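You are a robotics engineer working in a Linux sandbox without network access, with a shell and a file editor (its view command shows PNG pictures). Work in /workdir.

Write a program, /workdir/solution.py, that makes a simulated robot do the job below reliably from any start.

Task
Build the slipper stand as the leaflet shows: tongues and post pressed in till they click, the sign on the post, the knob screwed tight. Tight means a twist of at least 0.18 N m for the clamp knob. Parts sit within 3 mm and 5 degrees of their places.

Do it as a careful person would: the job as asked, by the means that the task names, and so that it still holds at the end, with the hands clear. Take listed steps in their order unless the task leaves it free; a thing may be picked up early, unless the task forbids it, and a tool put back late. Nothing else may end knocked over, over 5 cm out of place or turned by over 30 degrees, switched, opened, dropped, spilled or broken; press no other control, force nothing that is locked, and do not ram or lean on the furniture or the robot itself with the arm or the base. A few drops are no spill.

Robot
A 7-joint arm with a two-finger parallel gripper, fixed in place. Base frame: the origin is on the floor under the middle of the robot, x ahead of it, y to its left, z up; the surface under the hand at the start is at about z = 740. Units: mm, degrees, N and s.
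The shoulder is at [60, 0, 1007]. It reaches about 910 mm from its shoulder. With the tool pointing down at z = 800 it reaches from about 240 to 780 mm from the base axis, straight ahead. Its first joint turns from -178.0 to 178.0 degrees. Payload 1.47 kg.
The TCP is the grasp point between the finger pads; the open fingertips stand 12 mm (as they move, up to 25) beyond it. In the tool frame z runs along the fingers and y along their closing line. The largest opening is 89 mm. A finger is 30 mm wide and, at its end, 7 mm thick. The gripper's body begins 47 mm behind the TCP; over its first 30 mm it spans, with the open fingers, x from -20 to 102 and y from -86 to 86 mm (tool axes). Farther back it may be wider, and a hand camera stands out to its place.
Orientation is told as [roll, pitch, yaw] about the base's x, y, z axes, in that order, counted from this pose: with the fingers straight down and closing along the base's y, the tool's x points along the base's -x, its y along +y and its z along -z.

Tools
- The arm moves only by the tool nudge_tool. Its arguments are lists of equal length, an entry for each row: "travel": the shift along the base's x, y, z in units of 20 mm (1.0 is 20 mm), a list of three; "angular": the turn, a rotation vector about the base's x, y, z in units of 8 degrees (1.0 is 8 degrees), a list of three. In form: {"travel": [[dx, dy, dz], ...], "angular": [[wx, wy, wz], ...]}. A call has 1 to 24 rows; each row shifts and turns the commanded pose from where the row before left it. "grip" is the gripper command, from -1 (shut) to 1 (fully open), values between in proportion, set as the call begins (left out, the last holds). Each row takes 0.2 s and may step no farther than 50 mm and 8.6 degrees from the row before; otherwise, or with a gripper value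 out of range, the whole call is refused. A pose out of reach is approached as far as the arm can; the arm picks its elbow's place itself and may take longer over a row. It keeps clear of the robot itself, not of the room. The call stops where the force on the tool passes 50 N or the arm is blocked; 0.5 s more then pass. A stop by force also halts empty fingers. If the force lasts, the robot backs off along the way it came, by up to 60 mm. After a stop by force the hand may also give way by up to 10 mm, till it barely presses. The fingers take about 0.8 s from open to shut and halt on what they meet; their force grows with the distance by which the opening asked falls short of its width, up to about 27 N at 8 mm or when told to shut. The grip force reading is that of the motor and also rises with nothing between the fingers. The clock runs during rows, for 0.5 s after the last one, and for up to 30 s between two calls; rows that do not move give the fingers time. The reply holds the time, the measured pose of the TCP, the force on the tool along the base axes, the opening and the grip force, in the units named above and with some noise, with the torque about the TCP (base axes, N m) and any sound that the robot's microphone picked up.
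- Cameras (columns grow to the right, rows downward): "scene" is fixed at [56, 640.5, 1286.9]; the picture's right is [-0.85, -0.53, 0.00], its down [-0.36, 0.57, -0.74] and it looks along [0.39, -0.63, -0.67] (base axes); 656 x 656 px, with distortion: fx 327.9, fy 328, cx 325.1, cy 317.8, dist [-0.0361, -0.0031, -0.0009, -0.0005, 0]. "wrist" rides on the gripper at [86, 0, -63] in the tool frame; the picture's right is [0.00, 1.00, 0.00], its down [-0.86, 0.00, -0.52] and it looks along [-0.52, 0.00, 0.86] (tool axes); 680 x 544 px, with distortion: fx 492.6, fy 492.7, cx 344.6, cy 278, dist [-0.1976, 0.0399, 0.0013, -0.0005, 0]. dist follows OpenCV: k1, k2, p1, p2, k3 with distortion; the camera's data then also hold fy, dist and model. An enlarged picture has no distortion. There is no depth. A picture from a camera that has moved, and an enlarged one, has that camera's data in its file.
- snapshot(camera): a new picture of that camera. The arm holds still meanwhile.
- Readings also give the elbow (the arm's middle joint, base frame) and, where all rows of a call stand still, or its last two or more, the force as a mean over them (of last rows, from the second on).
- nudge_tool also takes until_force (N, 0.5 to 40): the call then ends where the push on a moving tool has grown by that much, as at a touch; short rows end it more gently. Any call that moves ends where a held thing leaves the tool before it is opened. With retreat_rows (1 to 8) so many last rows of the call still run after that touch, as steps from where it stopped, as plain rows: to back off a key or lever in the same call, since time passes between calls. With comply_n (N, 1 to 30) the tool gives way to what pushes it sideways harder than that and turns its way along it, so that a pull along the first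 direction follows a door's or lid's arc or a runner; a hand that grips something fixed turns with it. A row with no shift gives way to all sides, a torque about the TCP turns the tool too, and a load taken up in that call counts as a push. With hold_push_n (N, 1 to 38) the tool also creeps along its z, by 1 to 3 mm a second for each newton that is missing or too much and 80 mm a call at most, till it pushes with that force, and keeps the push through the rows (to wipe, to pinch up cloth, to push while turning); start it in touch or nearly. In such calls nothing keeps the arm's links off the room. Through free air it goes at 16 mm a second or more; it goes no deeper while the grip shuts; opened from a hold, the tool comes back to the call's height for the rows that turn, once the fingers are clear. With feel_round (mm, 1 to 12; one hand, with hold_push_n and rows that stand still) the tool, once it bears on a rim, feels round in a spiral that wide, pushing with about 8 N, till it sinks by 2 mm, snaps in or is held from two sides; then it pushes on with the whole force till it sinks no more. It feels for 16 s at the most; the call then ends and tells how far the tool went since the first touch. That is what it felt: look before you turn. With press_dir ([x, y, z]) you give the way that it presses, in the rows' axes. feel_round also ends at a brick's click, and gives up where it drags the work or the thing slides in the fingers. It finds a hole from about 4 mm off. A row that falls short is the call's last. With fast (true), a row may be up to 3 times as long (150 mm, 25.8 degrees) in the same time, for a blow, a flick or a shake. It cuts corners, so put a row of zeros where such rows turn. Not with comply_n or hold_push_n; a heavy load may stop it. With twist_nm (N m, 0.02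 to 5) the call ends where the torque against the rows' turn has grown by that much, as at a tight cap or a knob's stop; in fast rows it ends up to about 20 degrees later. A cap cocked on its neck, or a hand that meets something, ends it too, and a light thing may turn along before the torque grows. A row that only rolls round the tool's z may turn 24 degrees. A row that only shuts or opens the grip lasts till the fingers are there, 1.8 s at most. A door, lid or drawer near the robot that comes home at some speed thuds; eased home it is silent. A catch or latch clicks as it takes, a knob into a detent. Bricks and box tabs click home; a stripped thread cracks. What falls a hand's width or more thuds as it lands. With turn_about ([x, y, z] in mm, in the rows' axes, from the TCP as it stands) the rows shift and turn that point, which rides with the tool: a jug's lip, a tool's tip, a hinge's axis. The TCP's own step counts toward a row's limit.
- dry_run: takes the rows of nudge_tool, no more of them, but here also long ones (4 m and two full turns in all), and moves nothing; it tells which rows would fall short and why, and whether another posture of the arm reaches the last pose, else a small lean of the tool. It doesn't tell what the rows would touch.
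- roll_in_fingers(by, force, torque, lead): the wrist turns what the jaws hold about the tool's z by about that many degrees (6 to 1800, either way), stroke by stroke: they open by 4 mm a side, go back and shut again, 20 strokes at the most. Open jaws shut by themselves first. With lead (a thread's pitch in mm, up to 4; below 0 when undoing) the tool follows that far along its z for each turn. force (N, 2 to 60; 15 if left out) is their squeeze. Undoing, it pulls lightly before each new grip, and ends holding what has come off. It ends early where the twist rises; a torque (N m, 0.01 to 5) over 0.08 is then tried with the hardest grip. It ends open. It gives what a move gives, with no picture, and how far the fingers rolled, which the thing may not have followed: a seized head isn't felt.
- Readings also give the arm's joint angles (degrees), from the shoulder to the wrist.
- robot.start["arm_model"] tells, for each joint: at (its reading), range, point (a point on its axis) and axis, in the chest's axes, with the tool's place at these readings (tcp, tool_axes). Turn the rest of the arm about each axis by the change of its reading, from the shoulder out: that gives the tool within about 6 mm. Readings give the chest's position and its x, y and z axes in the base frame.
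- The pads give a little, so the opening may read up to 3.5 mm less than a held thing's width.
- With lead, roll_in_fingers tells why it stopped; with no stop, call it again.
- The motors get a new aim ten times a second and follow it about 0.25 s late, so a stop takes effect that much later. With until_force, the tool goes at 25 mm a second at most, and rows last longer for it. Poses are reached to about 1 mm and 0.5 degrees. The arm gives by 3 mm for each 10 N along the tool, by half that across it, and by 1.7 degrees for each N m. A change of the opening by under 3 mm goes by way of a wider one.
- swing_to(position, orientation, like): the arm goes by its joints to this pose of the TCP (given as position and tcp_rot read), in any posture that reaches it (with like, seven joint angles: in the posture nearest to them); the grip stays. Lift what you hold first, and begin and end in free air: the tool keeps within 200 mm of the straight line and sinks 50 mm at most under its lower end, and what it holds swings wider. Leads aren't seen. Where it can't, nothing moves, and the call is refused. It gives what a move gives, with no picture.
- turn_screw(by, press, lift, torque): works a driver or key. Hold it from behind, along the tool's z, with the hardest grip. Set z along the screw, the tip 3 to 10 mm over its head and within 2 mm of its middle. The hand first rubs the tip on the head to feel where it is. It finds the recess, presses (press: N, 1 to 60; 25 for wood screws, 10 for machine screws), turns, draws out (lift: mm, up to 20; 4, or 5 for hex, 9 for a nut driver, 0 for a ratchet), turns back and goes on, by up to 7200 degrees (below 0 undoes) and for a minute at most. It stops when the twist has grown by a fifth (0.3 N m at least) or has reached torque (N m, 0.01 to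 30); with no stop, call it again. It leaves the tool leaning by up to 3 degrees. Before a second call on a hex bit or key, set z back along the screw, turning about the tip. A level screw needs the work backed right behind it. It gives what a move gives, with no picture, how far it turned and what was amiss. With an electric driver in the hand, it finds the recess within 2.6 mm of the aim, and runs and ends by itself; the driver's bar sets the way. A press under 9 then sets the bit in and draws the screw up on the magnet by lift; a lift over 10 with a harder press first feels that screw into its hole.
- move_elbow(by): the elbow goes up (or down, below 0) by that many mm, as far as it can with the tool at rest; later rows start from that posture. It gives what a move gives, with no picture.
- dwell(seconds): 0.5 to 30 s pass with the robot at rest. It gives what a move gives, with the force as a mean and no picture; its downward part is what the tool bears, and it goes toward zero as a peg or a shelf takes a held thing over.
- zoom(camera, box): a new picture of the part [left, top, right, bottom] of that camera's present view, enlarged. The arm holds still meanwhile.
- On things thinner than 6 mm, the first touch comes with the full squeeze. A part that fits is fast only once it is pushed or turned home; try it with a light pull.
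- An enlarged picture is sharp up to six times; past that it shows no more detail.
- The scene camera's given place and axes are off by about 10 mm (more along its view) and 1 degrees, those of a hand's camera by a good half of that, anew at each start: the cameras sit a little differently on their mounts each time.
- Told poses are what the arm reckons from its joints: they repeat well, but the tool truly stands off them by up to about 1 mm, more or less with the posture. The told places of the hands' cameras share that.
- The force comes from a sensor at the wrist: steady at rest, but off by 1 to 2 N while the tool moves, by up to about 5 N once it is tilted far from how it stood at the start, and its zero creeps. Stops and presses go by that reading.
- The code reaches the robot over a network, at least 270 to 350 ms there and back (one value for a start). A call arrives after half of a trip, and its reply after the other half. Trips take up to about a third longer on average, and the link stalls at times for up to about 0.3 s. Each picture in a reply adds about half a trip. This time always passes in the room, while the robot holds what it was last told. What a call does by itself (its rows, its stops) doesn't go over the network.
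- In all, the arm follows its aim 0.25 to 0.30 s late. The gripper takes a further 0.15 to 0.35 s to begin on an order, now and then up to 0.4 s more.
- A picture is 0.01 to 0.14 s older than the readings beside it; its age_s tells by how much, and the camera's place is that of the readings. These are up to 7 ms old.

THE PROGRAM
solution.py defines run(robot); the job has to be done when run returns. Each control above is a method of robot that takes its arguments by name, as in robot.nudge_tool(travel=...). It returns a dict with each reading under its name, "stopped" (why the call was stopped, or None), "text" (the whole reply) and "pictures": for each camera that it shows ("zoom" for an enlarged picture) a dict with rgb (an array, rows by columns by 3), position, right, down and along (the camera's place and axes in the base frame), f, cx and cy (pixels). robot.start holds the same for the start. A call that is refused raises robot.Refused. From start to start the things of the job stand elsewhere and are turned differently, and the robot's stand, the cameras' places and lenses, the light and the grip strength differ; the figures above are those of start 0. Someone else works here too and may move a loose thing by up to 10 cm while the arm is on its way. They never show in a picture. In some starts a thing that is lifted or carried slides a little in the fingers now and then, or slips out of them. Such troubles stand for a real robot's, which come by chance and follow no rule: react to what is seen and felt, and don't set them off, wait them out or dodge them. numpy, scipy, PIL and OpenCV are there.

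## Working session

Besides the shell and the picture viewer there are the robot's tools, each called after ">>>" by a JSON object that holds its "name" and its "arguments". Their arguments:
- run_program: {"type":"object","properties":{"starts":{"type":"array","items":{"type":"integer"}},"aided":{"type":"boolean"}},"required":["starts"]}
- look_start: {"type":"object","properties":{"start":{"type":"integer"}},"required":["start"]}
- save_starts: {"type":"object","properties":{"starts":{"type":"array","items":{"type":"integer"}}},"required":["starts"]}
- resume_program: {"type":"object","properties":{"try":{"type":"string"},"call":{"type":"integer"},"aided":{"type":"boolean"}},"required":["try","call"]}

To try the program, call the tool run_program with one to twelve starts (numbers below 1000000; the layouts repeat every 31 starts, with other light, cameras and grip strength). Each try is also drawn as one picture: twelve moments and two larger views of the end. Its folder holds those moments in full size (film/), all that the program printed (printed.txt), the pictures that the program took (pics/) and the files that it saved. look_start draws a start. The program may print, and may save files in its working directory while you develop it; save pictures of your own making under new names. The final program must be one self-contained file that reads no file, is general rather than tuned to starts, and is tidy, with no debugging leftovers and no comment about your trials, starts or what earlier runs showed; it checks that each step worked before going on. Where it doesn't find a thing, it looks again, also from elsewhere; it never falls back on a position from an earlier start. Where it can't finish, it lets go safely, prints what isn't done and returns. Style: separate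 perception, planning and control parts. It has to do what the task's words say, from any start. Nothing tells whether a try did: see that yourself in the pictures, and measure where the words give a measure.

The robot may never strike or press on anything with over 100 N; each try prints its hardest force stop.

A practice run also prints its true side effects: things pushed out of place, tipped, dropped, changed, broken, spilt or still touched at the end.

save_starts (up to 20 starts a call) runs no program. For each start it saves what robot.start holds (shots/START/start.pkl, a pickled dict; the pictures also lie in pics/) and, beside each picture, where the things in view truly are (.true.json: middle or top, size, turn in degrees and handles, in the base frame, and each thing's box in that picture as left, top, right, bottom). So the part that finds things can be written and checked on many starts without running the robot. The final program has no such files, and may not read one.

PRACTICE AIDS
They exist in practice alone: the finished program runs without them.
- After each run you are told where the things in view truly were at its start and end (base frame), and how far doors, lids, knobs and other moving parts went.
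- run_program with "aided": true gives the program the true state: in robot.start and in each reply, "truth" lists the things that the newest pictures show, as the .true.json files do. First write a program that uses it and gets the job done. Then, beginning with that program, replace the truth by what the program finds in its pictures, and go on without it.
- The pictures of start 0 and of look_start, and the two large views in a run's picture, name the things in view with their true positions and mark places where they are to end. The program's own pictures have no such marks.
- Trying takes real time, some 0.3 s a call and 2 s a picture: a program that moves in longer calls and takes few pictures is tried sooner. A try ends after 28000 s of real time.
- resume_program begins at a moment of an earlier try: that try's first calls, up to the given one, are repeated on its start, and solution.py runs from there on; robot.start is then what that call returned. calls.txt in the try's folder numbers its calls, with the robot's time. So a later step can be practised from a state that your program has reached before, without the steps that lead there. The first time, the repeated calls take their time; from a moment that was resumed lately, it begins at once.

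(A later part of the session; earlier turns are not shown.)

```bash
cd /workdir; cat dev/hooks.py dev/quiet.py dev/viz.py dev/st.py dev/t_plan.py dev/log.sh dev/v.py dev/presses.py; ls runs
```

```text
import pickle, time as _time, functools
np.set_printoptions(suppress=True, precision=2, linewidth=200)
_B = {}
def _brief(o):
    keep = [l for l in o['text'].split('\n') if not l.startswith(('chest', 'elbow', 'joints allow', 'force' if 'mean force' in o else '$', 'grasp_force' if o['gripper_width'] > 60 else '$', '$' if _B.get('knob') else 'moment'))]
    return ' '.join(keep).replace('mean force','mf').replace('grasp_force','g').replace('position: ', '').replace('tcp_rot: ', '').replace('gripper_width', 'w').replace('joint angles', 'q').replace('; the commanded pose now lies on the row\'s line, as far along as the tool got','').replace('the force on the tool changed by as much as was asked','touch')
class _Spy:
    def __init__(s, r): s._r = r; s.start = r.start; s.Refused = r.Refused; s.n = 0
    def __getattr__(s, name):
        def call(**kw):
            try: o = getattr(s._r, name)(**kw)
            except s.Refused as e: print('   REFUSED', name, kw if name == 'swing_to' else '', e); raise
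            s.n += 1
            opts = {k: v for k, v in kw.items() if k not in ('travel', 'angular', 'camera', 'position', 'orientation', 'like')}
            if name == 'snapshot':
                b = _B.get('b'); print(f'   #{s.n} snap')
                if b: pickle.dump(dict(pic=o['pictures']['wrist'], pos=b.arm.reading['position'], rot=b.arm.reading['tcp_rot'], w=b.arm.reading['gripper_width'], mount=b.camera.mount, tint=b.camera.table_tint,
                    base=b.world.base, level=b.world.level, things=[(sh.name, p) for sh, p in b.world.things()], held=b.held and b.held.shape.name, in_hand=b.in_hand, truth=o.get('truth')), open(f'v{s.n:03d}.pkl', 'wb'))
            else:
                print(f'   #{s.n} {name[:5]}{len(kw.get("travel", ()))}', opts or '', _brief(o), 'STOPPED' if o['stopped'] else '')
            return o
        return call
_fit_pose = fit_pose
def _trace(cls, name, show=None):
    f = getattr(cls, name)
    @functools.wraps(f)
    def g(self, *a, **k):
        t = _time.process_time(); r = f(self, *a, **k)
        print(f'  {name} {_time.process_time()-t:.1f}s', show(self, r, *a) if show else '')
        return r
    setattr(cls, name, g)
def _p(M): return None if M is None else np.r_[M[:3, 3], Rotation.from_matrix(M[:3, :3]).as_rotvec(degrees=True)].round(2)
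def _parts(b, *a): return [(p.shape.name, None if p.pose is None else (transform(p.pose, p.shape.middle).round(1).tolist(), p.pose[2, :3].round().tolist())) for p in b.world.parts if p.seat is None]
_trace(Builder, 'find_parts', _parts)
_trace(Builder, 'get_bearings', lambda b, r: (_p(b.camera.mount), _p(b.world.base)))
_trace(Planner, 'taking', lambda s, r, *a: r and (_p(r.grip.pose), r.grip.opening, round(r.cost, 2), _p(r.spot)))
def fit_pose(shape, guess, views, freedom, others=(), reach=5.0, axes=np.eye(3), about=None):
    import sys
    r = _fit_pose(shape, guess, views, freedom, others, reach, axes, about); who = sys._getframe(1).f_code.co_name
    if who not in ('detect', '<listcomp>', 'calibrate'):
        print(f'  fit {who} {shape.name} d', _p(inverse(guess) @ r.pose), f'seen {r.seen:.2f} agree {r.agreement:.2f}')
    return r
_init = Builder.__init__
def _new_init(self, robot):
    _init(self, _Spy(robot)); _B['b'] = self; self.first = robot.start
Builder.__init__ = _new_init

def save_state(b):
    pickle.dump(dict(mount=b.camera.mount, tint=b.camera.table_tint, cells=b.world.cells, base=b.world.base, level=b.world.level,
        parts=[(p.pose, p.seat) for p in b.world.parts], held=b.held and b.world.parts.index(b.held), in_hand=b.in_hand,
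        start={k: v for k, v in b.first.items() if k != 'pictures'}, reading={k: v for k, v in b.arm.reading.items() if k != 'pictures'}), open(f's{b.robot.n:03d}.pkl', 'wb'))
def load_state(robot, path):
    d = pickle.load(open(path, 'rb')); now = robot.start; robot.start = d['start']
    b = Builder(robot); b.arm.reading = now if 'position' in now else d['reading']
    b.camera.mount, b.camera.table_tint, b.world.cells, b.world.base, b.world.level = d['mount'], d['tint'], d['cells'], d['base'], d['level']
    for p, (pose, seat) in zip(b.world.parts, d['parts']): p.pose, p.seat = pose, seat
    b.held = None if d['held'] is None else b.world.parts[d['held']]; b.in_hand = d['in_hand']; b.robot.n = int(path[-7:-4])
    return b
def _saving(name):
    f = getattr(Builder, name)
    def g(self, *a, **k):
        print('==', name, getattr(a[0], 'name', '') if a else '', 'at call', self.robot.n); save_state(self)
        return f(self, *a, **k)
    setattr(Builder, name, g)
for _n in ('mount', 'plug', 'hang_sign', 'start_knob', 'tighten', 'recover'): _saving(_n)
import builtins
_log = open('log.txt', 'w')
def print(*a, **k):
    builtins.print(*a, file=_log, flush=True)
    if a and isinstance(a[0], str) and a[0].startswith(('setback', 'not done', 'the stand', 'NOTE')): builtins.print(f"[{_B['b'].robot.n}]", *a)
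import numpy as np, cv2, pickle, json, sys
sys.path.insert(0,'/workdir')
import solution as S
np.set_printoptions(suppress=True,precision=2,linewidth=200)
PAL=np.array([[60,110,60],[230,230,230],[60,150,210],[200,120,255],[230,120,30],[20,20,220],[0,255,255],[120,120,120],[0,0,0]],np.uint8)
def tool_of(o): return S.make_pose(S.Rotation.from_euler('xyz',o['tcp_rot'],degrees=True).as_matrix()@np.diag([-1.,1,-1]),o['position'])
def draw(v,things=(),others=(),labels=False):
    im=PAL[v.labels].copy() if labels else np.clip(v.image[...,::-1]*130/v.level,0,255).astype(np.uint8).copy()
    im[~v.usable]//=2
    for sh,p in things:
        e=S.Edges(v,sh,p,others,1.5)
        for u,o,f,s in zip(e.pixels,e.offset,e.found,e.scale):
            cv2.circle(im,tuple((u*8).astype(int)),10,(0,255,0) if abs(o)<max(.7*s,1.2) and f>.5 else (0,0,255),-1,cv2.LINE_AA,3)
    return im
def tiles(ims,cols,w,out='a'):
    ims=[cv2.resize(i,(w,int(i.shape[0]*w/i.shape[1])),interpolation=cv2.INTER_AREA) for i in ims]
    while len(ims)%cols: ims.append(ims[0]*0)
    cv2.imwrite(f'/workdir/pics/{out}.png',np.vstack([np.hstack(ims[i:i+cols]) for i in range(0,len(ims),cols)]))
NAMES={'base':'stand base','long tongue':'long tongue','short tongue':'short tongue','post':'stand post','sign':'sign','knob':'knob'}
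SH={s.name:s for s in (S.BASE,S.LONG,S.SHORT,S.POST,S.SIGN,S.KNOB)}
import glob
def rundir(n):
    a,b=str(n).split('_'); return f'/workdir/runs/{int(a):03d}_start{b}'
def load(run,n,final=True):
    d=pickle.load(open(f'{rundir(run)}/v{n:03d}.pkl','rb')); cam=S.Camera(); cam.mount=d['mount']; cam.table_tint=d['tint']
    if d['tint'] is None:
        for f in sorted(glob.glob(f'{rundir(run)}/v*.pkl')):
            e=pickle.load(open(f,'rb'))
            if e['tint'] is not None: cam.table_tint=e['tint']; break
        else: cam.learn_colours([d['pic']])
    v=S.View(cam,d['pic'],tool_of(dict(tcp_rot=d['rot'],position=d['pos'])),d['w']); v.d=d
    v.things=[(SH[n],p) for n,p in d['things']]; v.load=[(SH[d['held']],v.tool@d['in_hand'])] if d['held'] else []
    return v
def show(v,labels=False):
    im=draw(v,labels=labels); al=v.things+v.load
    for t in al:
        e=S.Edges(v,t[0],t[1],[o for o in al if o is not t],1.5)
        for u,o,f,s in zip(e.pixels,e.offset,e.found,e.scale):
            cv2.circle(im,tuple((u*8).astype(int)),10,(0,255,0) if abs(o)<max(.7*s,1.2) and f>.5 else (0,0,255),-1,cv2.LINE_AA,3)
    return im
from maps import *
class Stub:
    Refused=Exception
def state(run,n):
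    d=pickle.load(open(f'{rundir(run)}/s{n:03d}.pkl','rb')); r=Stub(); r.start=d['start']; b=S.Builder(r); b.arm.reading=d['reading']
    b.camera.mount, b.camera.table_tint, b.world.cells, b.world.base, b.world.level = d['mount'], d['tint'], d['cells'], d['base'], d['level']
    for p, (pose, seat) in zip(b.world.parts, d['parts']): p.pose, p.seat = pose, seat
    b.held = None if d['held'] is None else b.world.parts[d['held']]; b.in_hand = d['in_hand']; return b
from maps import *
import time
def truth(k):
    out={}
    for f in glob.glob(f'/workdir/shots/{k}/pics/*.true.json'):
        for t in json.load(open(f))['things']: out[(t['name'],tuple(t['centre']))]=t
    return list(out.values())
def pose_of(t,sh):
    R=S.turn('z',t['yaw'])@(S.FLAT if t['tilt']>45 else np.eye(4))
    return S.shift(*t['centre'])@R@S.shift(*-sh.middle)
def synth(k):
    w=S.World(740.); T=truth(k); w.cells[:]=w.UNSEEN
    X,Y=np.indices(w.CELLS)*w.CELL+w.CORNER[:,None,None]
    ys=[t['centre'][1] for t in T if 'tongue' in t['name']]; lf=[t for t in T if 'leaflet' in t['name']]
    ymin=lf[0]['centre'][1]-255 if lf else min(ys)-200
    w.cells[(X>255)&(X<1020)&(Y>ymin)&(Y<750)]=w.FREE
    for t in T:
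        sh=next((SH[n] for n,m in NAMES.items() if m in t['name']),None)
        if sh is S.BASE: w.base=pose_of(t,sh)
        elif sh: next(p for p in w.parts if p.shape is sh and p.pose is None).pose=pose_of(t,sh)
        elif 'leaflet' in t['name']: w.cells[(X>t['centre'][0]-98)&(abs(Y-t['centre'][1])<205)]=w.TAKEN
        else: w.cells[(abs(X-t['centre'][0])<max(t['size'][:2])/2)&(abs(Y-t['centre'][1])<max(t['size'][:2])/2)]=w.TAKEN
    tl=[t['centre'] for t in T if 'nine' in t['name']]
    if tl:
        for i,j in ((0,0),(0,1),(0,2),(1,0),(1,1),(1,2),(2,1),(2,2)): w.cells[(abs(X-tl[0][0]-75*i)<24)&(abs(Y-tl[0][1]-75*j)<22)]=w.TAKEN
        w.cells[(X>tl[0][0]-10)&(Y>tl[0][1]+200)]=w.TAKEN
    if not lf:
        bx,by=w.base[:2,3]; far=max(S.transform(p.pose,p.shape.corners)[:,0].max() for p in w.parts if p.pose is not None and p.pose[1,3]<by+60)
        w.cells[(X>max(far+12,785))&(abs(Y-(by-285))<205)]=w.TAKEN
    return w,pickle.load(open(f'/workdir/shots/{k}/start.pkl','rb')),bool(lf),bool(tl)
class FakeArm:
    def __init__(s,b,start): s.joints=np.radians(start['joint angles']); s.pose=b.planner.kinematics.forward(s.joints)[0][0]; s.opening=88.
    def straight(s,*a): return False
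class Dry(S.Builder):
    def __init__(s,w,start):
        s.world=w; s.planner=S.Planner(S.Kinematics(start),w); s.arm=FakeArm(s,start); s.held=None; s.log=[]; s.spots=[]
    def travel(s,goal,like=None):
        p=s.planner.path(s.arm.pose,s.arm.joints,goal,s.skin(),like)
        if p is None: raise S.Setback(f'no path held={s.held and s.held.shape.name} {s.arm.pose[:3,3].round()} {goal[:3,3].round()} {goal[:3,2].round(1)}')
        s.arm.pose=goal; s.arm.joints=s.planner.kinematics.converge(goal[None],[p[1][1]])[0][0]
    def pick(s,part,grip):
        s.arm.opening=min(s.arm.opening,grip.opening); s.travel(S.shift(z=45)@grip.on(part.pose),grip.joints); s.was=S.transform(part.pose,part.shape.middle)
        s.arm.pose=S.shift(z=30)@grip.on(part.pose); s.held,s.in_hand,part.pose=part,S.inverse(grip.pose),None; s.arm.opening=grip.width; s.grip=grip
    def put_down(s,spot,j):
        s.travel(S.shift(z=35)@spot@S.inverse(s.in_hand),j); s.held.pose=spot; s.spots.append((s.held.shape,spot))
        s.log.append(f'{s.held.shape.name[0]}>{np.linalg.norm(S.transform(spot,s.held.shape.middle)-s.was):.0f}'+(f'(c{s.grip.cost:.1f},o{s.grip.opening-s.grip.width:.0f})' if s.grip.cost>1 or s.grip.opening-s.grip.width<20 else '')); s.held=None
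    def search(s,shape): pass
    def inspect(s,part): pass
    def take_aim(s,reach): pass
    def check_seat(s,*a): pass
    def hover(s,seat,h):
        s.arm.pose=s.tool_for(seat); j,ok=s.planner.kinematics.converge(s.arm.pose[None],[s.arm.joints]); s.arm.joints=j[0]
        s.log.append(f'{s.held.shape.name[0].upper()}{"*" if 0.8<s.arm.pose[2,2]*-1<0.9 else ""}{s.planner.kinematics.strain(j)[0]:.1f}'+('' if ok[0] else '!!'))
        s.held.seat=seat; s.held=None; s.arm.opening+=18; s.arm.pose=s.arm.pose@S.shift(z=-55); s.arm.joints=s.planner.kinematics.converge(s.arm.pose[None],[s.arm.joints])[0][0]; raise StopIteration
def sim(k):
    w,start,lf,tl=synth(k); b=Dry(w,start); t=time.time(); w0=draw_world(w)
    if any(p.pose is None for p in w.parts): b.log.append('MISSING')
    try:
        b.arm.pose=b.survey_poses()[-1]; b.arm.joints=b.planner.kinematics.solve(b.arm.pose,None)
        b.lay_out()
        for sh in S.ORDER:
            try: b.mount(sh)
            except StopIteration: pass
    except S.Setback as e: b.log.append('FAIL '+str(e))
    h=w.stamp(np.zeros(w.CELLS,np.float32),b.spots)[::-1,::-1]; w0[h>0]=w0[h>0]//2+np.array([127,100,0],np.uint8); cv2.putText(w0,str(k),(10,40),0,1.4,(0,255,255),3)
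    return f'{k} '+' '.join(b.log)+f' {time.time()-t:.0f}s',w0
if __name__=='__main__':
    from multiprocessing import Pool
    ks=[int(a) for a in sys.argv[1:]] or range(31)
    with Pool(2) as P: R=P.map(sim,ks,1)
    print('\n'.join(r[0] for r in R)); tiles([r[1][:,100:760] for r in R],6 if len(R)>12 else 3,270 if len(R)>12 else 500)
#!/bin/bash
# usage: log.sh run_start from to  (call numbers); compact log
d=$(ls -d /workdir/runs/$(printf %03d ${1%%_*})_start*${1#*_} 2>/dev/null | head -1)
awk -v a=$2 -v b=$3 '{ if (match($0,/^   #[0-9]+/)) n=substr($0,5,RLENGTH-4)+0; if (n>=a && n<=b) print }' $(ls $d/log.txt $d/printed.txt 2>/dev/null | head -1) | grep -v ' snap$' | sed -E "s/ +/ /g; s/'//g; s/until_force/uf/; s/stopped in row [0-9]+: touch //; s/ t: [0-9.]+//; s/nudge/n/; s/ g: [0-9.]+//; s/([0-9]\.[0-9]{2})[0-9]+/\1/g" | cut -c1-${4:-190}
# usage: v.py run cols width n[l] ...   (l = labels)
from viz import *
run,cols,w=sys.argv[1],int(sys.argv[2]),int(sys.argv[3]); ims=[]
for a in sys.argv[4:]:
    v=load(run,int(a.rstrip('lr'))); im=draw(v) if a.endswith('r') else show(v,a.endswith('l')); cv2.putText(im,a,(5,25),0,.9,(0,255,255),2); ims.append(im)
tiles(ims,cols,w)
from viz import *
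import re
def P(M): return np.r_[M[:3,3],S.Rotation.from_matrix(M[:3,:3]).as_rotvec(degrees=True)].round(1)
def one(run):
    out=[]; L=open(rundir(run)+'/log.txt').read().split('\n'); snaps=sorted(int(f[-7:-4]) for f in glob.glob(rundir(run)+'/v*.pkl')); prev=None
    V=[load(run,n) for n in snaps[:10]]; cam=V[0].camera
    for v in V: v.camera=cam
    base,_=S.calibrate(cam,V[7].d['base'],V)
    for l in L:
        m=re.match(r'   #(\d+) nudge\d+ (\{.*?\})? ?t: \S+ (\[.*?\]) (\[.*?\])',l)
        if not m: continue
        n=int(m[1]); T=tool_of(dict(position=eval(m[3]),tcp_rot=eval(m[4])))
        if m[2] and re.search(r"until_force': 6\.0",m[2]) and len(out)<7:
            v=load(run,max(s for s in snaps if s<n)); v.camera=cam
            if v.load:
                sh,p=v.load[0]
                f=S.fit_pose(sh,p,[v],S.IN_HAND,reach=4.,axes=v.tool[:3,:3],about=S.transform(v.tool,(0,0,15)))
                fb=S.fit_pose(S.BASE,base,[v],(2,2,.7,.1,.1,.4),v.things[1:]+[(sh,f.pose)],4.); b=fb.pose
                ih=S.inverse(v.tool)@f.pose; Q=S.inverse(b)@T@ih
                seat=min([S.shift(x,y)@S.turn('z',a) for x,y in S.LONG_SOCKETS+S.SHORT_SOCKETS+[(0,0)] for a in (0,180)],key=lambda s:sum(S.gap(s,Q)))
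                out.append(f'{run} {n} {sh.name[0]} base {P(S.inverse(base)@b)[[0,1,2,5]]} {fb.agreement:.2f} {f.agreement:.2f} to {P(S.inverse(seat)@Q)} '+('SNAP' if 'snap' in l else ''))
        prev=T
    return '\n'.join(re.sub(' +',' ',o) for o in out)
from multiprocessing import Pool
with Pool(2) as p: print('\n'.join(p.map(one,sys.argv[1:])))
002_start1
004_start6
005_start6
006_start6
007_start6
008_start6
009_start6
010_start6
011_start6
012_start6
013_start6
014_start6
015_start6
016_start31
016_start32
016_start33
016_start37
017_start32
018_start0
018_start1
018_start2
019_start40
019_start41
019_start42
019_start43
019_start45
019_start46
```

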